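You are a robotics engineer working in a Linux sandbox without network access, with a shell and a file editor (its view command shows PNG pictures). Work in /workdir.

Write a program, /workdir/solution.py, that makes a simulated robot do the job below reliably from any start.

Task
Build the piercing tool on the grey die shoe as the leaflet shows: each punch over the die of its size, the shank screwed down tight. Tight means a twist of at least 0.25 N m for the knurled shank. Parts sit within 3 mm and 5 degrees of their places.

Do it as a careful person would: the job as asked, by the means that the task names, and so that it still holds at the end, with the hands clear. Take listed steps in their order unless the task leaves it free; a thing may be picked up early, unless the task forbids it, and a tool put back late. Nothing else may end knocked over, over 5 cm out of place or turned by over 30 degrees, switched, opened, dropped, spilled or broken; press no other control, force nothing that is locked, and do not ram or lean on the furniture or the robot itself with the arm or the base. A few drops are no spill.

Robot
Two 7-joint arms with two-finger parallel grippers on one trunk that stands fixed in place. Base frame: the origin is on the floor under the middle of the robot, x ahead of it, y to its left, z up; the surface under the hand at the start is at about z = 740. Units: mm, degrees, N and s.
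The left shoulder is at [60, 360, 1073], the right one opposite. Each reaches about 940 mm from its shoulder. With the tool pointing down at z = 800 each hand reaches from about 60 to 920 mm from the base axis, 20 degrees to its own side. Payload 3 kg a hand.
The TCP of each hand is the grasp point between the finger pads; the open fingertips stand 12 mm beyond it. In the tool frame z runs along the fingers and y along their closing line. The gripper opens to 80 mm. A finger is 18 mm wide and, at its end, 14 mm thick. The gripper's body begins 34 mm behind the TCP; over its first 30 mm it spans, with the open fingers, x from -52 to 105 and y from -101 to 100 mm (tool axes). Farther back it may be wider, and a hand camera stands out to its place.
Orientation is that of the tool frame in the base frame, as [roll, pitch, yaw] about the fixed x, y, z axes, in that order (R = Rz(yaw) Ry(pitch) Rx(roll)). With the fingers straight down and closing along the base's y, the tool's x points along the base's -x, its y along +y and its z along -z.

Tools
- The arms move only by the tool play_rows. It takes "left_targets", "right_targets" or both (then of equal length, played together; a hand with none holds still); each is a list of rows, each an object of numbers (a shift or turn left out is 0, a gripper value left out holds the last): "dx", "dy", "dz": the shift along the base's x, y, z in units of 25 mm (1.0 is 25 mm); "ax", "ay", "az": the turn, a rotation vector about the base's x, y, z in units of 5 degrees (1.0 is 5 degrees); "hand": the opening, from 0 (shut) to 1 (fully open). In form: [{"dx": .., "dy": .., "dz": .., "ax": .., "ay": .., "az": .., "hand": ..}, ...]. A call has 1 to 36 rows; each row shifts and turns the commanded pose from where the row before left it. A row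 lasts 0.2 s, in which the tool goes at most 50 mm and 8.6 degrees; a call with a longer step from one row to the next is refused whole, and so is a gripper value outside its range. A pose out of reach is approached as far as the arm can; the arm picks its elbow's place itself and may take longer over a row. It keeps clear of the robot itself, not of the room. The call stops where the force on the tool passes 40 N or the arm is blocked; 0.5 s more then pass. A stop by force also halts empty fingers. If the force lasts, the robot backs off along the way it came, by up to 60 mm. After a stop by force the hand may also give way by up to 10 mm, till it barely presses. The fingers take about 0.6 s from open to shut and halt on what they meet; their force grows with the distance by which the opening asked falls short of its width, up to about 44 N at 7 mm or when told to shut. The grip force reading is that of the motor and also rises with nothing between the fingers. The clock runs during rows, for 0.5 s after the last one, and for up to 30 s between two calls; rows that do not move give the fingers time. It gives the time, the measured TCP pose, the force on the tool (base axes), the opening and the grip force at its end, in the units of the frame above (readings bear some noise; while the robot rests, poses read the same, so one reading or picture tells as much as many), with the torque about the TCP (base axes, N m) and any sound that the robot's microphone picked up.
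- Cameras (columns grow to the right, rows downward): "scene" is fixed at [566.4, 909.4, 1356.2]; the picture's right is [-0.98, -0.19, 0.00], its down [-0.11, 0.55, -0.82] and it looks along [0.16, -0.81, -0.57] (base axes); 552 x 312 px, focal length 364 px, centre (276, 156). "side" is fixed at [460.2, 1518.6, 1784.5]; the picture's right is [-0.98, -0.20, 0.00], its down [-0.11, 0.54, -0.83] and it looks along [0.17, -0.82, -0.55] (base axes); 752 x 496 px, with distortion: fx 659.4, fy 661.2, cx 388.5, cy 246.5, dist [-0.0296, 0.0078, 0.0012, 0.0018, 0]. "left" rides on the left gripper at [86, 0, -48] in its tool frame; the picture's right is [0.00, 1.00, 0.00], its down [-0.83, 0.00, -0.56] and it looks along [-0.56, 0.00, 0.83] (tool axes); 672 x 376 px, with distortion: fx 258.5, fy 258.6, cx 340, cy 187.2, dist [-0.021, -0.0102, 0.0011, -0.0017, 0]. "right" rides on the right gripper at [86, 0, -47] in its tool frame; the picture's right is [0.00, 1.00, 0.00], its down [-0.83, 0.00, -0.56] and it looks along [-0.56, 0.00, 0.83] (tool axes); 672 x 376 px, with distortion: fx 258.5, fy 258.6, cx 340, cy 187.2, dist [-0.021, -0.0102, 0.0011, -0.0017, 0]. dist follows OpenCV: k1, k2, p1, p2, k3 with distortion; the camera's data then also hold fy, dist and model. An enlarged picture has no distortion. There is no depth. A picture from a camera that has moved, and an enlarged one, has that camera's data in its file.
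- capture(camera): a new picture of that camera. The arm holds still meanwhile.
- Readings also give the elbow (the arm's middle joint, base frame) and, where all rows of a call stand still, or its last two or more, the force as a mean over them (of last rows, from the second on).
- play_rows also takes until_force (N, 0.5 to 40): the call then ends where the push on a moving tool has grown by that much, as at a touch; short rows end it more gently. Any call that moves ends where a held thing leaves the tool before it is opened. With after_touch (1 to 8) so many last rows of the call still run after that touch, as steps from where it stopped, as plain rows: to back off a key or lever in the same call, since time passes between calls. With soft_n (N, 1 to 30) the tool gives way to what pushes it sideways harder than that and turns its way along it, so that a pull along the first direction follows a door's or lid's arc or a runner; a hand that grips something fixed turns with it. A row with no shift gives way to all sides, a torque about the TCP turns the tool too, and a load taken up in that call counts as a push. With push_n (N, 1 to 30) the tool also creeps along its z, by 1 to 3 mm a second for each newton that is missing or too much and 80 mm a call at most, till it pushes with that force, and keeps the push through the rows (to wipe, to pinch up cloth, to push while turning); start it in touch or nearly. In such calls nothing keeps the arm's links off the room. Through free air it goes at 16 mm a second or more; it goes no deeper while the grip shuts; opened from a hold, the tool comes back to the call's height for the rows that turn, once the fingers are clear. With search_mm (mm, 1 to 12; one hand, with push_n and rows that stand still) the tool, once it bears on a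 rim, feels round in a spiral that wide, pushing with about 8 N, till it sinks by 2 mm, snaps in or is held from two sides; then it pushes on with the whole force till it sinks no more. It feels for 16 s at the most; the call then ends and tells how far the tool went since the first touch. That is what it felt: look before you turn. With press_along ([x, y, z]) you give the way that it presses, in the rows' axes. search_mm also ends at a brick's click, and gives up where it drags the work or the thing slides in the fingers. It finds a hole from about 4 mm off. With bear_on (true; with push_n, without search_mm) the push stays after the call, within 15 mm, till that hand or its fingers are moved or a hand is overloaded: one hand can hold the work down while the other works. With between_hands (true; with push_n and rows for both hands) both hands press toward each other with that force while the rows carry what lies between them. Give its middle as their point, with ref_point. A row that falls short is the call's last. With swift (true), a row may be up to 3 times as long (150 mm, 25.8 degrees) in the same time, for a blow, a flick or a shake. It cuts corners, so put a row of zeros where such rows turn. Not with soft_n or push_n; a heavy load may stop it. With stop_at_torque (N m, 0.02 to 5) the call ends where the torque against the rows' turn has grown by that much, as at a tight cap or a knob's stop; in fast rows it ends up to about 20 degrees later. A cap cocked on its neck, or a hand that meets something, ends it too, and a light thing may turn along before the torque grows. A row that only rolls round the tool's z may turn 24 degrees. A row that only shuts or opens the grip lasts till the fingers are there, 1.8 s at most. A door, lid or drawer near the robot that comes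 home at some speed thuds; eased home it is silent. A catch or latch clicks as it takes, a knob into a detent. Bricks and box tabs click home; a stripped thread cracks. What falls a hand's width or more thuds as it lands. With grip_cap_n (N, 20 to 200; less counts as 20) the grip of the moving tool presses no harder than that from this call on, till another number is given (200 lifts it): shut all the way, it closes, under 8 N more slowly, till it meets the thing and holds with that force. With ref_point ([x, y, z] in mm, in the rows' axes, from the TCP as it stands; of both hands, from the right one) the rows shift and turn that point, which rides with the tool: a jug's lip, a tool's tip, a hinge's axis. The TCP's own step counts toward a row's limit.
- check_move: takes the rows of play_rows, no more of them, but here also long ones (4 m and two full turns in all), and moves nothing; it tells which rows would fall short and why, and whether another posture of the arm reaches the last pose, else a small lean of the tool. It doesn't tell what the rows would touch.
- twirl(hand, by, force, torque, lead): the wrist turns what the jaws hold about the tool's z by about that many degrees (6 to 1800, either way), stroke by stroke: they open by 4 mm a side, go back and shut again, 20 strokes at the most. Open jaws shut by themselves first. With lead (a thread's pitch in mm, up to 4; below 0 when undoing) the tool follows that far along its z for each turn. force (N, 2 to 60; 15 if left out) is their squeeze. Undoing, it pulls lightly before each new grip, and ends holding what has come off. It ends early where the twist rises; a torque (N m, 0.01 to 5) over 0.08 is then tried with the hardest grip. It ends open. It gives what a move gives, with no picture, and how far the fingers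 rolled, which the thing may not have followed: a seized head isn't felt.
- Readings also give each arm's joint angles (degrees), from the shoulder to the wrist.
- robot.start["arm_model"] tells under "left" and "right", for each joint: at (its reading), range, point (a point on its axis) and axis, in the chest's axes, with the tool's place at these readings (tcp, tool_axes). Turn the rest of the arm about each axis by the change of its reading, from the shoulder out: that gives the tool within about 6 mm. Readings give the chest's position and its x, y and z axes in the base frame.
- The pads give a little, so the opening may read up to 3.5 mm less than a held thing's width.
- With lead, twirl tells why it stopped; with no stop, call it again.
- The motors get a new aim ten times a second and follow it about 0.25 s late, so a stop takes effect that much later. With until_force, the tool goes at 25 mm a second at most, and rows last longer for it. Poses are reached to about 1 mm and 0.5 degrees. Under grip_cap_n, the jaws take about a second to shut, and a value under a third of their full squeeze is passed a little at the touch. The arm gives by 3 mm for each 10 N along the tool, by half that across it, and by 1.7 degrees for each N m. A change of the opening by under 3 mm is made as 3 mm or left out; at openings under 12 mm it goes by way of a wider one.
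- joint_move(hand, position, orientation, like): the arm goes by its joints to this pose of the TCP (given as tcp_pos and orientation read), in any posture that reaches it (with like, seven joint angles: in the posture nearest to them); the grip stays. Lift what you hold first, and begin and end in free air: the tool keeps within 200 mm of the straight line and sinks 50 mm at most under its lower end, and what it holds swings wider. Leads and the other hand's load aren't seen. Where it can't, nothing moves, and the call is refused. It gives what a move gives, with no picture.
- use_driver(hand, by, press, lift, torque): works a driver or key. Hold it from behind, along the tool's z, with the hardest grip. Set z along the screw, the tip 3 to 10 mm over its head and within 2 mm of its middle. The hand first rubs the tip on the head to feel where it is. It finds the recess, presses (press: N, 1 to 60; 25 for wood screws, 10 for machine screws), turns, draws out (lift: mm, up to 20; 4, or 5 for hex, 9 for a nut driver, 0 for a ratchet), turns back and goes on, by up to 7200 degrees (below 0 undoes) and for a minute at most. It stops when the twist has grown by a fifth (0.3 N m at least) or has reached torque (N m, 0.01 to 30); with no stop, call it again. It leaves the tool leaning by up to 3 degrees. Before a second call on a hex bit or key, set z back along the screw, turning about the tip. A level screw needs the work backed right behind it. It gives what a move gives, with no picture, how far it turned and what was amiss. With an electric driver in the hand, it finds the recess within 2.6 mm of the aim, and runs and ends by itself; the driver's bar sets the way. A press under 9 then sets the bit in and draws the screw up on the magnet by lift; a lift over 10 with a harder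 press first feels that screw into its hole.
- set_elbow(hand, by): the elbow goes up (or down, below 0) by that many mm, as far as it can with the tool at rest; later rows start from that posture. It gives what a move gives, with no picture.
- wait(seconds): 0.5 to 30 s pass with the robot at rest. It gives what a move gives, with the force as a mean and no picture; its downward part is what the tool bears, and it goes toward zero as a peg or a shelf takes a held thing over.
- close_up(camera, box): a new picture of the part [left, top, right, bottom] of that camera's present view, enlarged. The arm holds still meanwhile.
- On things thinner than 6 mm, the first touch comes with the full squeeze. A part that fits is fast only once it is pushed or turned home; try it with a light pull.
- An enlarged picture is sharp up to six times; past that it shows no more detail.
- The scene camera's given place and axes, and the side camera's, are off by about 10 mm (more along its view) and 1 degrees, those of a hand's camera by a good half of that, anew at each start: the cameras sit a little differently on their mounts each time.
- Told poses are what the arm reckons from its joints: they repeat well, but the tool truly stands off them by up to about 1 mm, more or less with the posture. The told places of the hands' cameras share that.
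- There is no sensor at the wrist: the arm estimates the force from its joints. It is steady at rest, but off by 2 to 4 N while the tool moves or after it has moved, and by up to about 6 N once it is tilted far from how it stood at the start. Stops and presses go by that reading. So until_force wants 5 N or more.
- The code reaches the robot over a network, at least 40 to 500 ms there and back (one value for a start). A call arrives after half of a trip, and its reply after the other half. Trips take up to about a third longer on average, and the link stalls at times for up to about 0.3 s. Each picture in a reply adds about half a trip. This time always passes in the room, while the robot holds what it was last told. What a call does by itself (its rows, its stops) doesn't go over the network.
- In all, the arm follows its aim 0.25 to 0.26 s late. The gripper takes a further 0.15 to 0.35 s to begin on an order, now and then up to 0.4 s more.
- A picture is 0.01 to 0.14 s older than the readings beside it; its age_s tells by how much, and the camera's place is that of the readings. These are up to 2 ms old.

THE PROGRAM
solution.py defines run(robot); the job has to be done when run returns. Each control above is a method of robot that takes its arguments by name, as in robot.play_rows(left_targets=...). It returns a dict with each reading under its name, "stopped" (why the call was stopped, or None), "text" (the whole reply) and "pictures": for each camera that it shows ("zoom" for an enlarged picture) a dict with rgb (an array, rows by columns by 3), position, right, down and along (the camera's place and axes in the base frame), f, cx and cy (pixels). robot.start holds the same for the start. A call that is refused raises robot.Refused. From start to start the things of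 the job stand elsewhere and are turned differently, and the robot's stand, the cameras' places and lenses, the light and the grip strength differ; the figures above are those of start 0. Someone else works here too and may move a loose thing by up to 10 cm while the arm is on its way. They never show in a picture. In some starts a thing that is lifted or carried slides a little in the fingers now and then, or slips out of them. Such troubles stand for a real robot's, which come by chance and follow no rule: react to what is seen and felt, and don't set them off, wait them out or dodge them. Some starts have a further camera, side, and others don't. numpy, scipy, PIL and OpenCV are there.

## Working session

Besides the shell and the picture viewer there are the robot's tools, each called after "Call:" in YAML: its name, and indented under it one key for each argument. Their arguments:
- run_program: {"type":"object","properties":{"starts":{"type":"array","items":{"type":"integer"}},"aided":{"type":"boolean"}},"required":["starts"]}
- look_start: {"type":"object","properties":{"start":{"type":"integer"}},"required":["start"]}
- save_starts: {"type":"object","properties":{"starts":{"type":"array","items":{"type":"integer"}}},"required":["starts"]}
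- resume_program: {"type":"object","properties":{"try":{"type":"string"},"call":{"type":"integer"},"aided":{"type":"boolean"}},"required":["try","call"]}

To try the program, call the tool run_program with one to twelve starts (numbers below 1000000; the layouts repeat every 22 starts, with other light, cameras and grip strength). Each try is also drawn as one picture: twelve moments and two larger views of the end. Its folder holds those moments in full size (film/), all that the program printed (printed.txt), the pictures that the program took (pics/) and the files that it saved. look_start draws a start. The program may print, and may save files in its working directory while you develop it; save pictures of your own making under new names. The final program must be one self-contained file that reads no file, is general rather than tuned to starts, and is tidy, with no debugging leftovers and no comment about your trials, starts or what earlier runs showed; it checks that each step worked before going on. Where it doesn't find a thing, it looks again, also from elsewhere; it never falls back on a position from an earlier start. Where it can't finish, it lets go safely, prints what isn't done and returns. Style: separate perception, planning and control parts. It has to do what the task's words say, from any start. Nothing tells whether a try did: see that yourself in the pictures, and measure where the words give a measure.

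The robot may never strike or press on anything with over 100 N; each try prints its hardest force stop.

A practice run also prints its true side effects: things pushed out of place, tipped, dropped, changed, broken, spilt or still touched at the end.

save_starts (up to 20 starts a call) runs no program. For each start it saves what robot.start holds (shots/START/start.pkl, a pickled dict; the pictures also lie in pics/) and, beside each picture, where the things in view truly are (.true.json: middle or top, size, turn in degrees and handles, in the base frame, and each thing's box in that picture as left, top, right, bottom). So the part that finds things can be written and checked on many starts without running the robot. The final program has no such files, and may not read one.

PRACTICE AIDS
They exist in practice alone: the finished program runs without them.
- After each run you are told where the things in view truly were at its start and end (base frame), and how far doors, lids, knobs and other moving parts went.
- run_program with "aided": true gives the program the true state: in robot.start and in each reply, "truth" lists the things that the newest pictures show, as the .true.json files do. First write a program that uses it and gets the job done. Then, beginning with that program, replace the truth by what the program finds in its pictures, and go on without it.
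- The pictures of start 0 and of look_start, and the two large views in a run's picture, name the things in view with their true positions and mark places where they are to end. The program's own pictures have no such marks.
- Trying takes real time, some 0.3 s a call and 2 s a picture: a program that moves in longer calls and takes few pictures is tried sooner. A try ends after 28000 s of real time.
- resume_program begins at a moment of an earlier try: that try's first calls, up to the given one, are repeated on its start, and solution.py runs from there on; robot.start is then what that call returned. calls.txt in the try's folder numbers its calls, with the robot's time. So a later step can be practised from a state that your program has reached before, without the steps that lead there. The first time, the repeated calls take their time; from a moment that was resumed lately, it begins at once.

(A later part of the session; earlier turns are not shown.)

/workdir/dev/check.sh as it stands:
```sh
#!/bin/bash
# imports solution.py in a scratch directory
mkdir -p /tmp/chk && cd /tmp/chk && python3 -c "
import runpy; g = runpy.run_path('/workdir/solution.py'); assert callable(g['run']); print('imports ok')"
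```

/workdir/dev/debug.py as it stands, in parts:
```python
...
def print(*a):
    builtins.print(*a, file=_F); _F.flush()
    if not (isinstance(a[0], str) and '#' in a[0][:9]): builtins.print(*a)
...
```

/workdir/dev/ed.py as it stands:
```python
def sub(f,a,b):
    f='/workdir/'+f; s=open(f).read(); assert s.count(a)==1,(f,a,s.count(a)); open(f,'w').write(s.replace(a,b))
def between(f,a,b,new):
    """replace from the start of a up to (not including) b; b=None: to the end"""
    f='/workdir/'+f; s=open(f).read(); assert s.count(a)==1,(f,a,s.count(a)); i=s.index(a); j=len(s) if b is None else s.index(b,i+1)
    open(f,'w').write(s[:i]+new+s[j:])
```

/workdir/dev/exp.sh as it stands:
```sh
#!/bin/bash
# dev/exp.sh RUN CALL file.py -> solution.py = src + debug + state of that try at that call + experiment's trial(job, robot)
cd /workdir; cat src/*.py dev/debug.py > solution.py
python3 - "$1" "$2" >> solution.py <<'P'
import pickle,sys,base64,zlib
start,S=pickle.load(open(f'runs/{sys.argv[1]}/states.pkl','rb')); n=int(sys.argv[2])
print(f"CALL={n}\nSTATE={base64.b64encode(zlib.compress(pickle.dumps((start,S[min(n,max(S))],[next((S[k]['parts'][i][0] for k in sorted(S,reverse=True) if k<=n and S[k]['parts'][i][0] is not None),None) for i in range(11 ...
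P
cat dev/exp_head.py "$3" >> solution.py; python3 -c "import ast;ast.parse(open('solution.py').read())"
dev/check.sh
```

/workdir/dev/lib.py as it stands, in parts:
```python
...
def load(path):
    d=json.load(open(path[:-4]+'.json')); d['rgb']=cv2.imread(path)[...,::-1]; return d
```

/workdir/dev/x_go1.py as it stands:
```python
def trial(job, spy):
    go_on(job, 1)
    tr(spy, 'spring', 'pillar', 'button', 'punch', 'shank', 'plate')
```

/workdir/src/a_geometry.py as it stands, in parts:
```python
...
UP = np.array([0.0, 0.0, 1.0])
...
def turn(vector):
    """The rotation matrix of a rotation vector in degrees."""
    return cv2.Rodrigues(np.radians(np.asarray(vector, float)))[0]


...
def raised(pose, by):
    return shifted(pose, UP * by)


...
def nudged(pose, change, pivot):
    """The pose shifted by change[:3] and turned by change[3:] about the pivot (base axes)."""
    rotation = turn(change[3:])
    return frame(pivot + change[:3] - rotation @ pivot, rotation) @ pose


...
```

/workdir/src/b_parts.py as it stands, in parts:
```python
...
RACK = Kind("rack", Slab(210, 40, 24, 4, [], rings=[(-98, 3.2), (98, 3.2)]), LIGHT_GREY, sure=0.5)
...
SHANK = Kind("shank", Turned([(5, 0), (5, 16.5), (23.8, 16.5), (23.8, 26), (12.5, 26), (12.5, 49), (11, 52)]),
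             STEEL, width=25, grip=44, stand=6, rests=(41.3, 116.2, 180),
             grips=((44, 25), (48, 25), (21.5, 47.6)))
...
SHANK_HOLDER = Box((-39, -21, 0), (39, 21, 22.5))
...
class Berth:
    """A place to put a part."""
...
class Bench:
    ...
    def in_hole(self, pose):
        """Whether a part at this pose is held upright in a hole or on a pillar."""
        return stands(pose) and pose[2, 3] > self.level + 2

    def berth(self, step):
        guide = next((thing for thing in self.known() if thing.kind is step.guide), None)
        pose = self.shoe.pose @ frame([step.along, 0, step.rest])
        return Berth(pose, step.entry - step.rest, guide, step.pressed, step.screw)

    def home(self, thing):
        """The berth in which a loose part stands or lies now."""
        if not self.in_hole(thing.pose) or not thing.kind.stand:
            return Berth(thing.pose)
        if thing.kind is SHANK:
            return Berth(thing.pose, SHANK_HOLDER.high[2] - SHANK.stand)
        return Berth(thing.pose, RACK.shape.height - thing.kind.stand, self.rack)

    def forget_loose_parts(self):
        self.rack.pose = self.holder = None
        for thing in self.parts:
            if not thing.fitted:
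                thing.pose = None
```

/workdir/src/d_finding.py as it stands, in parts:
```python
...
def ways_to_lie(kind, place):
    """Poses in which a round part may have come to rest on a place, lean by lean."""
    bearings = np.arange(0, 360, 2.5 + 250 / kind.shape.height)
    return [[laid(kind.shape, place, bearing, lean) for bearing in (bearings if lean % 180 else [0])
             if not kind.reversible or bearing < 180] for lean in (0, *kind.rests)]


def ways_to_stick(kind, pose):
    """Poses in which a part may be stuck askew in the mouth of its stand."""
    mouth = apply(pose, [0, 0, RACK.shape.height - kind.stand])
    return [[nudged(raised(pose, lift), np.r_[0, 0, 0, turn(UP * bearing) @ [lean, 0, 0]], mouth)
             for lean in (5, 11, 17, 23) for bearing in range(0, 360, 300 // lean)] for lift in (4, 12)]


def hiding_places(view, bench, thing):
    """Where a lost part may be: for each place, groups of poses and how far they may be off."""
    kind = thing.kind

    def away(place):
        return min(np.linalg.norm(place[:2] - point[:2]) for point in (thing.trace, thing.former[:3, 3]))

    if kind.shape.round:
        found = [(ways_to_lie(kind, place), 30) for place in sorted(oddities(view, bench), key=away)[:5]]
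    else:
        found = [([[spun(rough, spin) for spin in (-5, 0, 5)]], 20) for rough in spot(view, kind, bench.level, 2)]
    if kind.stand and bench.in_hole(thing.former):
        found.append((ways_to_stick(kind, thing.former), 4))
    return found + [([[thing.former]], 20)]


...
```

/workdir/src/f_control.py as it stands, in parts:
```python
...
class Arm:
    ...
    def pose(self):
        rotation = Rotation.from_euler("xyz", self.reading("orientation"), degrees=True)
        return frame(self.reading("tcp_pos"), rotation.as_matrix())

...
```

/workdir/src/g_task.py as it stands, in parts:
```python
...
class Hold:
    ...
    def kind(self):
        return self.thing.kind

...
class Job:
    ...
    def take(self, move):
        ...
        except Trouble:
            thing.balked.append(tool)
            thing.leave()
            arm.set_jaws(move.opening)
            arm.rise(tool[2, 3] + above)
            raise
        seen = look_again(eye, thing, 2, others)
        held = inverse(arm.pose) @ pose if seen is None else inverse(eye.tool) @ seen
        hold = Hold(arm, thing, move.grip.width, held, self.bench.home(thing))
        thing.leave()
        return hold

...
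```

View /workdir/v/a.png

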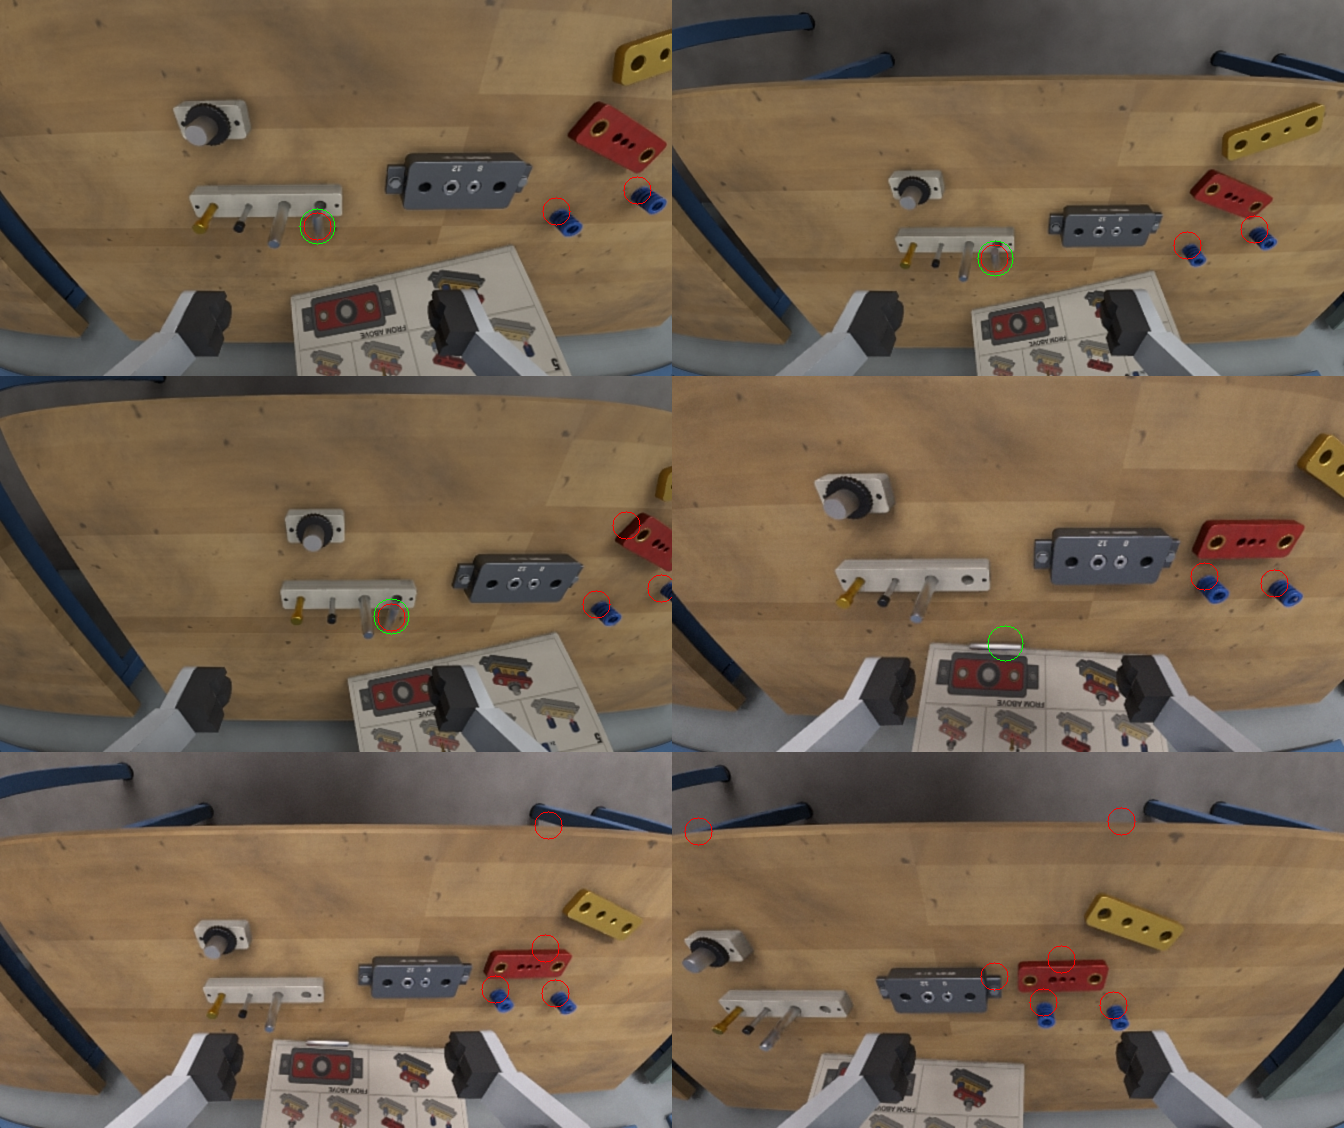

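```bash
cd /workdir; cat > /tmp/e.py <<'E'
exec(open('/workdir/dev/ed.py').read())
D='src/d_finding.py'
between(D,'def ways_to_stick(','def hiding_places(','''def ways_to_stick(berth):
    """Poses in which a part may be stuck askew in the mouth of a berth."""
    return [[nudged(raised(berth.pose, lift), np.r_[0, 0, 0, turn(UP * bearing) @ [lean, 0, 0]], berth.mouth)
             for lean in (5, 11, 17, 23) for bearing in range(0, 360, 300 // lean)] for lift in (4, 12)]


''')
sub(D,'''    if kind.stand and bench.in_hole(thing.former):
        found.append((ways_to_stick(kind, thing.former), 4))
''','''    home = bench.home(kind, thing.former)
    if home.depth:
        found += [(ways_to_stick(home), 4), (ways_to_lie(kind, home.mouth), 30)]
''')
between('src/b_parts.py','    def home(self, thing):','    def forget_loose_parts','''    def home(self, kind, pose):
        """The berth of a loose part that stands or lies at this pose."""
        if not self.in_hole(pose) or not kind.stand:
            return Berth(pose)
        if kind is SHANK:
            return Berth(pose, SHANK_HOLDER.high[2] - SHANK.stand)
        return Berth(pose, RACK.shape.height - kind.stand, self.rack)

''')
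sub('src/g_task.py','self.bench.home(thing))','self.bench.home(kind, pose))')
E
python3 /tmp/e.py; for s in 5 14 16 3; do echo == $s; grep -n -B1 -E "Trying|Stopped|RECOVER" runs/054_start$s/log.txt | grep -E "#|Try" | cut -c1-110 | awk '/Trying/{print prev " || " substr($0,1,100)} {prev=substr($0,1,24)}' | head -9; done
```

```text
== 5
 || 163:Trying again to fit the small die button: dropped.
181: 247.5 #140 RECOVER  || 261:Trying again to fit the stripper plate: dropped.
272: 463.9 #250 RECOVER  || 298:Trying again to fit the die spring: dropped.
315: 535.3 #294 RECOVER  || 341:Trying again to fit the die spring: dropped.
366: 636.0 #361 RECOVER  || 367:Trying again to fit the die spring: the die spring is nowhere to be seen.
398: 680.1 #395 RECOVER  || 399:Trying again to fit the die spring: the die spring is nowhere to be seen.
425: 711.1 #426 RECOVER  || 426:Trying again to fit the die spring: the die spring is nowhere to be seen.
452: 740.5 #457 RECOVER  || 453:Trying again to fit the die spring: the die spring is nowhere to be seen.
479: 770.8 #488 RECOVER  || 480:Trying again to fit the die spring: the die spring is nowhere to be seen.
== 14
136- 174.9 #92   fit lar || 137:Trying again to fit the large die button: the large die button is not where it was.
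209- 338.8 #174   ! ['he || 210:Trying again to fit the guide pillar: the left arm was stopped: stopped in row 9 (left hand): th
330: 508.6 #288 RECOVER  || 331:Trying again to fit the guide pillar: the guide pillar is nowhere to be seen.
391- 583.1 #340   fit gu || 392:Trying again to fit the guide pillar: the guide pillar is not where it was.
425- 637.7 #375   fit gu || 426:Trying again to fit the guide pillar: the guide pillar is not where it was.
455: 687.1 #409 RECOVER  || 456:Trying again to fit the guide pillar: the guide pillar is nowhere to be seen.
486: 731.8 #443 RECOVER  || 487:Trying again to fit the guide pillar: the guide pillar is nowhere to be seen.
515: 775.0 #476 RECOVER  || 516:Trying again to fit the guide pillar: the guide pillar is nowhere to be seen.
554- 836.1 #515   fit gu || 555:Trying again to fit the guide pillar: the guide pillar is not where it was.
== 16
 || 141:Trying again to fit the large die button: dropped.
227- 333.6 #201   ! ['st || 228:Trying again to fit the guide pillar: the right arm was stopped: stopped in row 5 (right hand): 
234: 342.8 #205 RECOVER  || 261:Trying again to fit the stripper plate: dropped.
297- 459.7 #276   ! ['le || 298:Trying again to fit the die spring: the left arm fell short by 3 mm and 9 degrees.
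307: 470.0 #283 RECOVER  || 419:Trying again to fit the shank: dropped.
474: 769.1 #480 RECOVER  || 475:Trying again to fit the shank: the shank is nowhere to be seen.
536- 840.3 #531   fit sh || 537:Trying again to fit the shank: the shank is not where it was.
587- 930.6 #577   fit sh || 588:Trying again to fit the shank: the shank is not where it was.
638-1021.6 #623   fit sh || 639:Trying again to fit the shank: the shank is not where it was.
== 3
161- 250.0 #135   ! ['st || 162:Trying again to fit the small die button: the left arm was stopped: stopped in row 5 (left hand)
188- 287.0 #156   ! ['he || 189:Trying again to fit the small die button: the left arm was stopped: stopped in row 5 (left hand)
262- 459.1 #243   fit st || 263:Trying again to fit the stripper plate: the stripper plate is not where it was.
299- 529.1 #281   ! ['le || 300:Trying again to fit the die spring: the left arm fell short by 4 mm and 12 degrees.
335- 597.1 #314   ! ['st || 336:Trying again to fit the die spring: the left arm was stopped: stopped in row 5 (left hand): the 
348: 613.8 #323 RECOVER  || 448:Trying again to fit the shank: dropped.
506: 951.5 #502 RECOVER  || 507:Trying again to fit the shank: the shank is nowhere to be seen.
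556:1010.2 #546 RECOVER  || 557:Trying again to fit the shank: the shank is nowhere to be seen.
631-1121.4 #607   ! ['he || 632:Trying again to fit the shank: the left arm was stopped: stopped in row 6 (left hand): the held 
```

```bash
cd /workdir; sed -n 336,344p runs/054_start5/log.txt | cut -c1-150; echo; sed -n 414,422p runs/054_start16/log.txt | cut -c1-150; echo; sed -n 443,451p runs/054_start3/log.txt | cut -c1-150; echo;  sed -n '600,$p' runs/054_start3/log.txt | grep -v -E "travel|settle" | cut -c1-190 | head -70; sed -n '293,298p' runs/054_start16/log.txt | cut -c1-330;  sed -n '295,300p' runs/054_start3/log.txt | cut -c1-330
```

```text
 594.1 #326   settle l [746.6 472.9 755.7] h-118 t44.2 r0.1 F[2.4 1.5 0.9] w42.9 off [-0.49  0.11 -0.5 ]
 596.6 #327   grip l [746.6 472.7 755.6] h-118 t44.0 r0.4 F[2.  2.1 0.5] w28.4 32.6 M [-0.23  0.22  0.24]
 596.6 #328   fit die spring 0.59 n115 [756.06 491.35 755.01] d[-0.39  0.87  1.  ] y-117.9 l90.0 err[-0.3   1.14  1.02] tilt90
 596.6 #328   took l [746.6 472.7 755.6] h-118 t44.0 r0.4 F[2.  2.1 0.5] w28.4 grip 32.6 held [13.58 -0.23 15.88]
PRACTICE DROP fit the die spring
Trying again to fit the die spring: dropped.
 609.0 #332   travel l [627.8 507.7 999.5] h0 t0.0 r-0.1 F[ 0.1 -0.4  0.3] w79.9 [ 37  18 -55 115  18  56 -27]
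 609.0 #335   lead ['0.02 [765.74 461.44 754.08] b-115 l90', '0.01 [758.79 482.46 754.05] b-117 l90']
 609.0 #335   lead die spring 0.02 n0 [772.51 475.93 753.97] d[0. 0. 0.] y-114.4 l89.6 err[-113.26   60.44    0.08] tilt90

 707.3 #428   settle l [ 700.2 -179.7  789.4] h140 t16.0 r-0.3 F[-0.8 -1.8  0.1] w38.8 off [-0.08 -0.05 -0.36]
 710.3 #429   grip l [ 700.  -180.1  789.3] h140 t16.1 r-0.0 F[ 0.  -2.5  1. ] w24.5 39.2 M [ 0.17 -0.05  0.11]
 710.3 #430   fit shank 0.52 n194 [ 700.12 -180.09  745.92] d[-0.16 -0.45  0.15] y-0.1 l0.2 err[ 0.02  0.89 -0.08] tilt0
 710.3 #430   took l [ 700.  -180.1  789.3] h140 t16.1 r-0.0 F[ 0.  -2.5  1. ] w24.5 grip 39.2 held [-12.5    0.15  41.63]
PRACTICE DROP fit the shank
Trying again to fit the shank: dropped.
 722.4 #434   travel l [680.6 520.7 998.8] h14 t-0.1 r0.3 F[-0.4 -0.7  0.2] w32.6 [ -4  20 -12 103   4  57  -3]
 725.5 #435   travel r [ 692.1 -182.3  884. ] h16 t0.1 r-0.1 F[-0.8  0.1  0. ] w79.9 [ 19  32  -4 102   2  46  -1]
 731.0 #437   travel r [ 708.2 -178.2  884.1] h-164 t-0.4 r0.2 F[-1.6 -1.4 -0.1] w79.9 [  -8   38   28   97  -22   51 -167]

 861.8 #448   settle l [ 699.5 -180.2  790.1] h140 t16.1 r0.2 F[0.2 0.8 1.4] w39.5 off [-0.27 -0.11  0.3 ]
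 864.6 #449   grip l [ 699.4 -180.1  790. ] h140 t16.1 r0.2 F[0.2 0.6 1.5] w24.7 22.8 M [-0.16 -0.09 -0.05]
 864.6 #450   fit shank 0.51 n198 [ 699.9  -180.49  746.27] d[ 0.13 -0.4   0.48] y0.0 l0.2 err[-0.19 -0.42  0.27] tilt0
 864.6 #450   took l [ 699.4 -180.1  790. ] h140 t16.1 r0.2 F[0.2 0.6 1.5] w24.7 grip 22.8 held [-12.72   0.05  42.22]
PRACTICE DROP fit the shank
Trying again to fit the shank: dropped.
 878.8 #454   travel l [ 680.6  520.2 1000. ] h15 t-0.1 r-0.0 F[ 0.9 -1.   0.6] w32.7 [  5  21 -22 103   9  58  -6]
 884.5 #455   travel r [ 708.5 -183.8  883.8] h166 t0.0 r0.1 F[-1.1  3.2 -1.2] w79.4 [  -5   36   23   98  -18   49 -140]
 889.2 #457   travel r [ 693.5 -186.8  884.4] h45 t0.1 r0.1 F[0.  1.1 1.1] w79.4 [ 13  32   3 102  -2  46 -29]

1082.7 #585   lead ['0.12 [ 698.78 -270.75  761.14] b-180 l109', '0.10 [ 698.75 -261.99  761.31] b-180 l109']
1082.7 #585   lead shank 0.12 n0 [ 723.31 -270.75  769.74] d[0. 0. 0.] y-1.2 l109.3 err[   9.78 -109.75  -26.86] tilt0
1082.7 #586   lead ['0.11 [ 692.36 -175.76  782.48] b102 l22', '0.08 [ 693.33 -174.83  782.75] b110 l21']
1082.7 #586   lead shank 0.11 n0 [ 694.35 -185.44  758.43] d[0. 0. 0.] y-1.4 l22.3 err[  3.36 -14.76  -5.52] tilt0
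1082.7 #587   lead ['0.08 [ 693.27 -180.06  771.78] b27 l3', '0.05 [ 692.21 -176.79  772.1 ] b167 l1']
1082.7 #587   lead shank 0.08 n0 [ 692.19 -180.61  745.8 ] d[0. 0. 0.] y0.1 l2.7 err[  4.27 -19.06 -16.22] tilt0
1089.8 #591   lead ['0.20 [526.61 -47.12 765.75] b-59 l177', '0.18 [526.45 -40.95 765.6 ] b-118 l179']
1089.8 #591   lead shank 0.20 n0 [525.99 -46.09 791.72] d[0. 0. 0.] y-180.0 l177.4 err[-162.39  113.88  -22.25] tilt0
1089.8 #592   lead ['0.04 [562.4  176.28 762.8 ] b-90 l42', '0.04 [562.23 163.71 765.87] b-74 l0']
1089.8 #592   lead shank 0.04 n0 [562.52 193.66 743.46] d[0. 0. 0.] y-90.3 l42.0 err[-126.6   337.28  -25.2 ] tilt0
1089.8 #593   lead ['0.09 [573.22 469.61 762.6 ] b-85 l40', '0.08 [573.14 514.98 762.66] b-85 l41']
1089.8 #593   lead shank 0.09 n0 [571.65 486.23 742.67] d[0. 0. 0.] y-84.3 l39.9 err[-115.78  630.61  -25.4 ] tilt0
1089.8 #594   lead ['0.09 [573.16 586.33 766.03] b32 l1', '0.09 [573.11 575.57 765.74] b-32 l0']
1089.8 #594   lead shank 0.09 n0 [572.75 586.07 740.04] d[0. 0. 0.] y0.1 l1.1 err[-115.84  747.33  -21.97] tilt0
1089.8 #595   lead ['0.04 [ 696.17 -178.53  775.68] b-160 l2', '0.04 [ 695.74 -177.13  775.48] b134 l5']
1089.8 #595   lead shank 0.04 n0 [ 697.18 -178.18  749.7 ] d[0. 0. 0.] y-1.0 l2.3 err[  7.17 -17.53 -12.32] tilt0
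1089.8 #596   lead ['0.04 [ 698.18 -183.67  772.05] b159 l2', '0.04 [ 698.54 -184.62  771.52] b157 l2']
1089.8 #596   lead shank 0.04 n0 [ 699.17 -184.03  746.07] d[0. 0. 0.] y-0.1 l2.3 err[  9.18 -22.67 -15.95] tilt0
1103.0 #599 RECOVER shank 0.00 [ 688.24 -160.81  788.72] b27 l1 err[-0.76  0.19  0.72] tilt0
1103.0 #599 PLAN shank left cost 17 twist -180 tilt 8 at [ 688.55 -160.66  806.71] w25 lean 1 
1111.5 #601   fit shank 0.51 n275 [ 688.9  -160.78  762.07] d[ 1.12  0.27 -0.65] y27.1 l0.4 err[0.02 0.33 0.07] tilt0
1119.0 #604   grip l [ 689.3 -160.7  806.5] h141 t7.7 r0.0 F[ 0.1 -0.9  0.4] w24.7 22.8 M [ 0.02  0.06 -0.07]
1119.0 #605   fit shank 0.52 n201 [ 689.07 -160.99  762.49] d[ 0.36  0.42 -0.23] y27.6 l0.5 err[0.23 0.19 0.49] tilt0
1119.0 #605   took l [ 689.3 -160.7  806.5] h141 t7.7 r0.0 F[ 0.1 -0.9  0.4] w24.7 grip 22.8 held [-6.82  0.98 43.62]
1121.4 #607   ! ['heard: thud', 'stopped in row 6 (left hand): the held thing left the tool; the commanded pose is now the measured one']
Trying again to fit the shank: the left arm was stopped: stopped in row 6 (left hand): the held thing left the tool; the commanded pose is now the measured one.
1141.8 #612   in hole None
1141.8 #612   hole shank 0.05 n282 [ 689.3  -160.81  763.66] d[0.59 0.61 0.94] y27.1 l0.7 err[-12.39  -8.73   5.66] tilt38
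1141.8 #612   hole shank 0.08 n280 [ 688.94 -160.95  762.26] d[ 0.23  0.47 -0.46] y27.1 l1.7 err[-12.35  -8.64   4.25] tilt38
1145.6 #616   lead ['0.13 [ 744.22 -151.39  762.77] b-120 l41', '0.10 [ 744.46 -165.71  761.08] b107 l115']
1145.6 #616   lead shank 0.13 n0 [ 752.75 -136.76  743.05] d[0. 0. 0.] y-120.1 l40.7 err[ 42.22   0.61 -21.23] tilt38
1145.6 #617   lead ['0.08 [571.24  76.95 761.1 ] b175 l115', '0.06 [563.58  17.45 762.37] b-128 l42']
1145.6 #617   lead shank 0.08 n0 [594.65  74.76 772.2 ] d[0. 0. 0.] y-5.3 l115.3 err[-130.76  228.95  -22.9 ] tilt38
1145.6 #618   lead ['0.14 [534.3  172.99 761.3 ] b-156 l117', '0.13 [532.93 133.9  762.67] b-102 l40']
1145.6 #618   lead shank 0.14 n0 [555.38 182.53 773.15] d[0. 0. 0.] y24.4 l117.1 err[-167.7   324.99  -22.7 ] tilt38
1145.6 #619   lead ['0.18 [537.35 209.81 760.96] b-179 l115', '0.17 [534.07 223.05 765.95] b16 l177']
1145.6 #619   lead shank 0.18 n0 [560.83 210.2  772.13] d[0. 0. 0.] y1.1 l115.5 err[-164.65  361.81  -23.04] tilt38
1145.6 #620   lead ['0.08 [ 691.54 -152.39  790.55] b76 l24', '0.08 [ 691.05 -152.61  791.52] b62 l24']
1145.6 #620   lead shank 0.08 n0 [ 688.96 -162.75  766.84] d[0. 0. 0.] y23.8 l24.2 err[-10.46  -0.39   6.55] tilt38
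1145.6 #621   lead ['0.08 [ 691.82 -144.99  788.67] b30 l2', '0.07 [ 697.82 -153.2   788.83] b1 l1']
1145.6 #621   lead shank 0.08 n0 [ 690.97 -145.49  762.69] d[0. 0. 0.] y27.1 l2.2 err[-10.18   7.01   4.67] tilt38
1157.7 #625   lead ['0.11 [ 719.41 -153.29  762.78] b40 l41', '0.11 [ 748.83 -156.38  760.95] b5 l116']
1157.7 #625   lead shank 0.11 n0 [ 706.39 -164.34  743.18] d[0. 0. 0.] y40.8 l41.1 err[ 17.41  -1.29 -21.22] tilt38
1157.7 #626   lead ['0.09 [ 691.93 -152.73  790.72] b86 l22', '0.08 [ 691.35 -153.02  791.51] b60 l24']
1157.7 #626   lead shank 0.09 n0 [ 691.2  -162.32  766.57] d[0. 0. 0.] y22.3 l21.7 err[-10.07  -0.73   6.72] tilt38
1157.7 #627   lead ['0.08 [ 702.35 -148.18  788.73] b87 l3', '0.08 [ 692.83 -145.62  788.74] b72 l1']
1157.7 #627   lead shank 0.08 n0 [ 702.28 -149.51  762.76] d[0. 0. 0.] y27.6 l2.9 err[0.35 3.82 4.73] tilt38
1163.8 #631   lead ['0.11 [ 715.06 -150.86  762.96] b41 l41', '0.11 [ 715.05 -150.86  762.95] b41 l41']
1163.8 #631   lead shank 0.11 n0 [ 702.34 -162.08  743.25] d[0. 0. 0.] y42.6 l40.7 err[ 13.06   1.14 -21.04] tilt38
1163.8 #632   lead ['0.10 [ 693.79 -154.02  791.67] b54 l24', '0.09 [ 693.84 -154.05  791.53] b55 l24']
1163.8 #632   lead shank 0.10 n0 [ 687.57 -162.67  767.96] d[0. 0. 0.] y26.7 l24.2 err[-8.21 -2.02  7.67] tilt38
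1163.8 #633   lead ['0.07 [ 696.94 -153.23  788.69] b79 l4', '0.07 [ 704.23 -147.32  788.94] b84 l3']
1163.8 #633   lead shank 0.07 n0 [ 696.59 -154.97  762.75] d[0. 0. 0.] y27.6 l3.9 err[-5.06 -1.23  4.69] tilt38
1170.7 #637   lead ['0.21 [ 713.87 -138.82  762.55] b44 l40', '0.20 [ 715.42 -138.05  762.72] b39 l42']
1170.7 #637   lead shank 0.21 n0 [ 701.92 -150.45  742.61] d[0. 0. 0.] y45.0 l39.9 err[ 11.87  13.18 -21.45] tilt38
1170.7 #638   lead ['0.10 [ 697.65 -157.32  791.9 ] b17 l11', '0.09 [ 694.63 -160.67  791.37] b35 l24']
1170.7 #638   lead shank 0.10 n0 [ 692.75 -158.81  766.41] d[0. 0. 0.] y26.5 l11.4 err[-4.35 -5.32  7.9 ] tilt38
1170.7 #639   lead ['0.16 [ 704.06 -149.99  788.19] b-28 l2', '0.16 [ 700.   -153.87  789.15] b-8 l4']
1170.7 #639   lead shank 0.16 n0 [ 703.06 -149.46  762.22] d[0. 0. 0.] y26.5 l2.5 err[2.06 2.01 4.19] tilt38
1178.6 #641   follow apart 72 0.20 [ 701.69 -151.77  784.97] b41 l40 
1178.6 #641   follow shank 0.20 n0 [ 689.21 -162.63  764.91] d[-12.71 -12.19  22.3 ] y44.8 l39.5 err[-0.31  0.23  0.97] tilt38
1188.4 #646   lead ['0.10 [ 713.   -176.32  763.17] b48 l43', '0.10 [ 713.18 -176.67  762.99] b48 l43']
1188.4 #646   lead shank 0.10 n0 [ 701.19 -189.34  744.02] d[0. 0. 0.] y47.2 l42.5 err[ 11.   -24.32 -20.83] tilt38
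1188.4 #647   lead ['0.04 [ 687.76 -158.48  791.55] b151 l21', '0.04 [ 689.56 -155.95  792.04] b129 l17']
1188.4 #647   lead shank 0.04 n0 [ 695.78 -162.97  767.23] d[0. 0. 0.] y26.0 l20.7 err[-14.24  -6.48   7.55] tilt38
1188.4 #648   lead ['0.07 [ 690.32 -153.25  788.91] b15 l2', '0.06 [ 707.04 -160.98  788.74] b15 l4']
1188.4 #648   lead shank 0.07 n0 [ 689.35 -153.51  762.93] d[0. 0. 0.] y27.0 l2.2 err[-11.68  -1.25   4.91] tilt38
1195.2 #652   lead ['0.21 [ 744.76 -233.57  762.63] b-17 l42', '0.10 [ 742.74 -240.84  762.73] b-16 l43']
1195.2 #652   lead shank 0.21 n0 [ 728.05 -228.35  743.41] d[0. 0. 0.] y-17.2 l42.3 err[ 42.76 -81.57 -21.37] tilt38
1195.2 #653   lead ['0.06 [561.75 402.96 765.75] b116 l0', '0.06 [565.39 406.73 762.53] b90 l42']
 455.4 #272   settle l [832.8 440.1 767.6] h6 t0.0 r0.1 F[ 0.  -0.9  1.1] w42.5 off [ 0.15  0.4  -0.16]
 458.0 #273   grip l [832.6 440.1 767.4] h6 t-0.5 r-0.1 F[-0.1 -0.6  1.4] w27.9 38.9 M [ 0.15 -0.09 -0.2 ]
 458.0 #274   fit die spring 0.56 n129 [832.57 440.12 740.28] d[-0.09  0.42  0.52] y0.1 l0.4 err[0.67 0.18 0.28] tilt0
 458.0 #274   took l [832.6 440.1 767.4] h6 t-0.5 r-0.1 F[-0.1 -0.6  1.4] w27.9 grip 38.9 held [-0.96  0.41 27.68]
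 459.7 #276   ! ['left hand out of reach, approached as far as the arm can: row 3 (row 3: the arm is stretched; short by 2.0 mm and 7.0 degrees)']
Trying again to fit the die spring: the left arm fell short by 3 mm and 9 degrees.
 523.6 #277   settle l [823.  434.2 767.7] h6 t0.1 r0.1 F[-0.6 -0.9  0.2] w42.6 off [-0.16  0.1  -0.1 ]
 526.5 #278   grip l [822.9 434.2 767.6] h6 t0.1 r0.1 F[-0.6 -1.2  0.5] w28.1 22.7 M [-0.02 -0.13 -0.12]
 526.5 #279   fit die spring 0.59 n131 [823.82 434.4  740.18] d[0.66 0.3  0.38] y0.1 l0.3 err[-0.12  0.44  0.18] tilt0
 526.5 #279   took l [822.9 434.2 767.6] h6 t0.1 r0.1 F[-0.6 -1.2  0.5] w28.1 grip 22.7 held [-2.08  0.29 28.08]
 529.1 #281   ! ['left hand out of reach, approached as far as the arm can: row 2 (row 2: the arm is stretched; short by 2.0 mm and 4.0 degrees)']
Trying again to fit the die spring: the left arm fell short by 4 mm and 12 degrees.
```

```bash
cd /workdir; dev/exp.sh 054_start5 331 dev/x_go1.py
```

```text
imports ok
```

Call:
resume_program:
  try: "054_start5"
  call: 331
  aided: true

```text
start 5: the program ran to its end; ended at 793 s after 99 calls; force stops 0; side effects: none; picture: runs/055_start5/film.png
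truly, at the start (base frame, mm): stripper plate middle [675.0, 410.0, 747.0], turned -80.0 degrees; top plate middle [702.0, 250.0, 748.0], turned -57.0 degrees; guide pillar middle [820.0, -60.0, 790.0], turned -90.0 degrees; small die button middle [613.0, -23.0, 748.0], turned -102.0 degrees; blue die spring middle [827.0, 318.0, 756.0], turned -75.0 degrees; small punch middle [820.0, -160.0, 777.0], turned -90.0 degrees; guide pillar middle [820.0, -110.0, 790.0], turned -90.0 degrees; large die button middle [585.0, 22.0, 748.0], turned -96.0 degrees; blue die spring middle [750.0, 441.0, 756.0], turned -112.0 degrees; large punch middle [820.0, -210.0, 777.0], turned -90.0 degrees; knurled shank middle [700.0, -180.0, 772.0], turned -90.0 degrees
truly, at the end (base frame, mm): stripper plate middle [790.0, 129.0, 773.0], turned -90.0 degrees; top plate middle [702.0, 250.0, 748.0], turned -57.0 degrees; guide pillar middle [790.0, 180.0, 792.0], turned -71.0 degrees; small die button middle [790.0, 145.0, 758.0], turned -21.0 degrees; blue die spring middle [789.0, 79.0, 796.0], turned -93.0 degrees; small punch middle [820.0, -160.0, 777.0], turned -90.0 degrees; guide pillar middle [790.0, 80.0, 792.0], turned -78.0 degrees; large die button middle [790.0, 115.0, 758.0], turned -82.0 degrees; blue die spring middle [791.0, 179.0, 796.0], turned 63.0 degrees; large punch middle [820.0, -210.0, 777.0], turned -90.0 degrees; knurled shank middle [700.0, -180.0, 772.0], turned -90.0 degrees; leaflet middle [1011.0, 193.0, 873.0], turned -94.0 degrees
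Trying again to fit the die spring: the left arm was stopped: stopped in row 7 (left hand): the force on the tool changed by as much as was asked; the commanded pose now lies on the row's line, as far along as the tool got.
Trying again to fit the die spring: the left arm was stopped: stopped in row 8 (left hand): the force on the tool changed by as much as was asked; the commanded pose now lies on the row's line, as far along as the tool got.
     [('ipper plate', [790.0, 129.0, 773.0], -90.0, 0), ('top plate', [702.0, 250.0, 748.0], -57.0, 0), ('uide pillar', [790.0, 180.0, 792.0], -71.0, 0), (' die button', [790.0, 145.0, 758.0], -21.0, 180), (' die spring', [789.0, 79.0, 796.0], -93.0, 0), ('small punch', [820.0, -160.0, 777.0], -90.0, 0), ('uide pillar', [790.0, 80.0, 792.0], -78.0, 0), (' die button', [790.0, 115.0, 758.0], -82.0, 0), (' die spring', [791.0, 179.0, 796.0], 63.0, 180), ('large punch', [820.0, -210.0, 777.0], -90.0, 0), ('urled shank', [700.0, -180.0, 772.0], -90.0, 0)]
```

```bash
cd /workdir; grep -v -E "lead die|follow die" runs/055_start5/log.txt | cut -c1-190 | head -70; python3 - <<'E'
import pickle
L=pickle.load(open('/workdir/runs/055_start5/log.pkl','rb'))
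print({str(t) for e in L for t in e['truth'] or [] if 'leaf' in t['name']})
E
```

```text
 609.9 #333   travel l [627.8 508.  999.6] h0 t-0.1 r-0.2 F[0.4 0.5 0. ] w79.9 [ 37  18 -55 115  18  56 -27]
 609.9 #336   lead ['0.51 [880.31 400.7  754.07] b57 l89', '0.51 [880.23 400.73 754.12] b57 l89']
 609.9 #337   lead ['0.02 [765.23 462.03 753.99] b-113 l90', '0.02 [769.5  496.56 754.05] b-119 l90']
 618.6 #338   travel l [837.6 373.7 835.8] h-147 t38.3 r0.0 F[1.5 0.6 1.7] w79.9 [  23   54  -28   92  -18    9 -120]
 618.6 #339   follow apart 48 0.34 [879.29 401.62 755.24] b57 l92 
 618.6 #339 RECOVER die spring 0.00 [879.29 401.62 754.02] b57 l90 err[0.29 0.62 0.02] tilt90
 618.6 #339 PLAN die spring left cost 91 twist -126 tilt 44 at [877.09 398.28 756.2 ] w28.5 lean 90 STOPOVER [692.59 486.13 746.92] lean 30
 623.9 #340   travel l [877.9 397.7 793.5] h-123 t43.8 r0.3 F[0.3 2.3 2.4] w42.9 [ 26  73 -39  67 -10  31 -98]
 623.9 #341   fit die spring 0.59 n152 [890.23 414.27 755.23] d[ 2.14 -0.71  1.21] y-124.4 l89.9 err[0.32 0.98 0.27] tilt90
 626.6 #343   settle l [879.  397.5 792.6] h-124 t44.3 r-0.2 F[2.3 1.9 1.2] w42.9 off [-0.02  0.05 -0.48]
 626.6 #344   ! ["stopped in row 7 (left hand): the force on the tool changed by as much as was asked; the commanded pose now lies on the row's line, as far along as the tool got"]
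Trying again to fit the die spring: the left arm was stopped: stopped in row 7 (left hand): the force on the tool changed by as much as was asked; the commanded pose now lies on the row's li
 637.0 #347   travel l [ 700.6  414.7 1000.1] h0 t0.0 r-0.3 F[-1.5 -1.5  1.2] w79.9 [ 38  29 -50 101  25  62 -20]
 637.0 #350   lead ['0.59 [882.44 400.17 754.08] b56 l89', '0.59 [882.47 400.16 754.07] b56 l89']
 637.0 #351   lead ['0.57 [882.36 400.12 754.08] b-124 l91', '0.30 [878.19 394.48 754.46] b-125 l89']
 645.1 #352   travel l [862.4 386.9 846.2] h-147 t20.2 r0.1 F[0.8 0.7 0.6] w79.9 [  12   56  -18   74    6   35 -147]
 645.1 #353   follow apart 56 0.41 [881.39 400.59 754.72] b57 l90 
 649.0 #354   travel l [859.7 397.6 845.8] h-177 t19.8 r-0.1 F[-0.2  1.1 -1. ] w79.9 [   0   53   -4   78    6   30 -183]
 649.0 #355   follow apart 55 0.44 [881.56 400.38 754.69] b-123 l90 
 649.0 #355 RECOVER die spring 0.00 [881.56 400.38 754.02] b-123 l90 err[ 0.56  0.38 -0.98] tilt90
 649.0 #355 PLAN die spring left cost 104 twist 54 tilt -20 at [879.37 397.03 755.67] w28.5 lean 90 STOPOVER [692.59 486.13 746.92] lean 30
 660.5 #357   travel l [879.  398.5 792.5] h57 t-20.0 r0.0 F[ 1.1 -2.1 -0.4] w42.9 [ 22  78 -44  51  31  51  51]
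 660.5 #358   fit die spring 0.67 n164 [889.67 413.29 754.99] d[-0.64 -0.48  0.97] y-123.8 l89.6 err[-0.21 -0.02  0.1 ] tilt90
 663.2 #360   settle l [880.1 398.7 791.8] h56 t-20.0 r-0.0 F[ 1.4 -2.2  1. ] w42.9 off [ 0.5   0.31 -0.75]
 663.2 #361   ! ["stopped in row 8 (left hand): the force on the tool changed by as much as was asked; the commanded pose now lies on the row's line, as far along as the tool got"]
Trying again to fit the die spring: the left arm was stopped: stopped in row 8 (left hand): the force on the tool changed by as much as was asked; the commanded pose now lies on the row's li
 671.8 #364   travel l [699.5 414.6 999.4] h-0 t0.0 r0.4 F[ 0.5 -0.4  0.7] w79.9 [ 30  25 -40 102  18  60 -16]
 671.8 #367   lead ['0.60 [882.62 400.28 753.93] b57 l89', '0.60 [882.65 400.27 753.91] b57 l89']
 671.8 #368   lead ['0.58 [882.32 400.35 754.08] b-123 l91', '0.25 [886.37 406.52 754.21] b-121 l90']
 680.8 #369   travel l [861.4 397.  846.2] h-177 t20.3 r0.1 F[0.3 1.1 1.5] w79.9 [  -3   53    1   77   -2   29 -179]
 680.8 #370   follow apart 59 0.44 [881.69 400.59 754.81] b57 l90 
 684.1 #371   travel l [859.1 399.3 846.7] h-177 t19.7 r0.2 F[ 0.3 -0.8  0.2] w79.9 [  -4   53    2   78   -2   30 -179]
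 684.1 #372   follow apart 55 0.51 [881.57 400.46 754.8 ] b-123 l90 
 684.1 #372 RECOVER die spring 0.00 [881.57 400.46 754.02] b-123 l90 err[ 0.57  0.46 -0.98] tilt90
 684.1 #372 PLAN die spring left cost 115 twist -36 tilt -20 at [881.57 400.46 755.67] w32.0 lean 90 STOPOVER [705.17 492.26 754.02] lean 90
 692.7 #373   travel l [882.2 400.6 792.6] h-33 t-20.0 r-0.3 F[-1.2 -0.2 -0.5] w45.9 [  2  68 -11  58  32  43 -56]
 692.7 #374   fit die spring 0.57 n91 [890.06 413.99 753.98] d[-0.31  0.17 -0.03] y56.1 l90.0 err[ 0.1   0.74 -1.03] tilt90
 694.3 #375   settle l [881.2 401.3 792.5] h-34 t-20.0 r-0.3 F[-0.3 -0.5 -0.4] w45.9 off [ 0.17  0.52 -0.05]
 697.9 #377   settle l [881.3 400.6 755.9] h-34 t-19.7 r-0.1 F[ 0.  -1.   0.1] w45.9 off [ 0.27 -0.18  0.23]
 700.4 #378   grip l [881.3 400.6 755.8] h-34 t-19.7 r-0.1 F[ 0.  -1.1  0. ] w31.7 32.8 M [ 0.17 -0.05  0.06]
 700.4 #379   fit die spring 0.49 n88 [890.11 413.62 754.07] d[ 0.11 -0.41  0.06] y55.3 l90.0 err[0.18 0.35 0.07] tilt90
 700.4 #379   took l [881.3 400.6 755.8] h-34 t-19.7 r-0.1 F[ 0.  -1.1  0. ] w31.7 grip 32.8 held [ 0.41 15.63  1.69]
 706.3 #381   travel l [690.2 485.4 775.4] h-64 t2.0 r-0.2 F[ 0.6 -0.7 -1.3] w31.7 [  5  44 -17 103  16  36 -85]
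 706.3 #382   held die spring 0.57 n89 [704.05 493.2  773.86] d[-0.16  0.3   0.12] y116.0 l90.0 err[-0.32  0.17 -0.14] tilt90
 711.3 #386   settle l [691.7 485.  757.6] h-65 t1.5 r-0.2 F[-0.7 -0.6 -0.2] w31.7 off [ 0.24  0.24 -0.53]
 713.4 #387   push 6 l [692.1 485.2 755.6] h-65 t1.5 r-0.2 F[0.8 0.2 5.3] w31.7
 715.5 #388   push 1 l [690.9 484.9 756.5] h-65 t1.5 r-0.2 F[-0.2 -0.3  0.6] w31.7
 718.7 #390 PLAN die spring left cost 79 twist -165 tilt 44 at [687.19 483.5  756.2 ] w28.5 lean 90 STOPOVER [692.59 486.13 746.92] lean 30
 725.2 #391   travel l [687.4 483.3 792. ] h-154 t44.1 r0.1 F[ 1.2  0.5 -1. ] w42.6 [  36   62  -55  122  -32  -33 -102]
 725.2 #392   fit die spring 0.58 n151 [705.9  494.12 755.12] d[0.73 1.86 1.11] y-153.9 l90.0 err[0.46 1.24 0.13] tilt90
 726.8 #393   settle l [687.7 485.9 793.7] h-155 t44.1 r-0.0 F[ 1.3 -0.4 -0.2] w42.6 off [0.01 0.49 0.62]
 729.3 #394   settle l [687.4 485.3 756. ] h-155 t44.1 r-0.0 F[2.  0.6 1.2] w42.6 off [-0.29 -0.11 -0.2 ]
 731.8 #395   grip l [687.5 485.2 755.9] h-155 t44.1 r-0.0 F[2.1 0.8 1.2] w28.4 32.9 M [-0.16  0.36  0.14]
 731.8 #396   fit die spring 0.66 n115 [706.03 493.97 754.43] d[ 0.28 -0.04  0.42] y-155.3 l89.7 err[0.54 1.2  0.53] tilt90
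 731.8 #396   took l [687.5 485.2 755.9] h-155 t44.1 r-0.0 F[2.1 0.8 1.2] w28.4 grip 32.9 held [13.59 -0.17 15.86]
 738.3 #398   travel l [685.3 482.6 785.9] h-154 t-16.0 r-0.1 F[-3.1 -0.7  0. ] w28.4 [ -24   47   15   91   -8   59 -162]
 738.3 #399   held die spring 0.67 n114 [693.05 486.15 766.81] d[-0.19 -0.28 -0.2 ] y-154.3 l29.3 err[-0.03 -0.2  -0.24] tilt150
 742.3 #402   settle l [684.7 482.1 768.4] h-154 t-15.5 r0.0 F[-1.4 -0.2 -1.7] w28.4 off [-0.2  -0.18 -0.12]
 744.4 #403   push 6 l [685.9 482.4 765.4] h-154 t-15.4 r-0.1 F[-1.3  0.6  5.6] w28.4
 746.5 #404   push 1 l [685.7 482.3 765.4] h-154 t-15.5 r-0.1 F[-1.5  0.4  2.5] w28.4
 749.6 #406 PLAN die spring left cost 9 twist 0 tilt 0 at [694.3  486.96 767.82] w28.5 lean 0 
 756.9 #407   travel l [694.5 486.6 794.4] h11 t0.3 r0.3 F[ 0.  -1.5  1.7] w42.2 [  1  41 -13 103  13  38  -8]
 756.9 #408   fit die spring 0.60 n167 [699.69 490.08 739.78] d[ 5.39  3.12 -0.03] y-154.0 l0.1 err[-0.29  0.07 -0.22] tilt180
 760.5 #411   settle l [699.3 490.2 794.4] h11 t0.3 r-0.2 F[ 0.6 -1.8  0.8] w42.2 off [-0.4   0.15  0.58]
 763.7 #413   settle l [699.6 489.7 767.7] h11 t0.3 r-0.2 F[ 1.1 -0.3 -0.8] w42.2 off [-0.1  -0.35 -0.12]
 767.2 #414   grip l [699.6 489.8 767.6] h11 t0.3 r-0.2 F[ 1.2 -0.3 -1.1] w27.7 32.6 M [ 0.1   0.06 -0.04]
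 767.2 #415   fit die spring 0.58 n127 [700.   489.82 739.77] d[ 0.3  -0.23 -0.05] y-154.0 l0.3 err[-0.95  0.76 -0.24] tilt180
 767.2 #415   took l [699.6 489.8 767.6] h11 t0.3 r-0.2 F[ 1.2 -0.3 -1.1] w27.7 grip 32.6 held [-0.54 -0.2  27.85]
 773.8 #417   travel l [790.5 180.2 885.6] h-10 t0.0 r-0.2 F[ 0.4 -1.1  1.4] w27.7 [17 49 -5 72  4 59  2]
 773.8 #418   held die spring 0.61 n127 [791.03 179.95 857.55] d[ 0.06  0.08 -0.2 ] y-175.6 l0.2 err[ 0.04  0.89 -0.45] tilt180
{"{'name': 'leaflet', 'centre': [993.0, 197.0, 873.0], 'size': [420.0, 193.0, 265.0], 'yaw': -92.0, 'tilt': 0, 'foot_top_z': [740.0, 1005.0]}", "{'name': 'leaflet', 'centre': [1011.0, 193.0, 873.0], 'size': [420.0, 193.0, 265.0], 'yaw': -94.0, 'tilt': 0, 'foot_top_z': [740.0, 1005.0]}", "{'name': 'leaflet', 'centre': [990.0, 197.0, 873.0], 'size': [420.0, 193.0, 265.0], 'yaw': -91.0, 'tilt': 0, 'foot_top_z': [740.0, 1005.0]}", "{'name': 'leaflet', 'centre': [1006.0, 194.0, 873.0], 'size': [420.0, 193.0, 265.0], 'yaw': -93.0, 'tilt': 0, 'foot_top_z': [740.0, 1005.0]}"}
```

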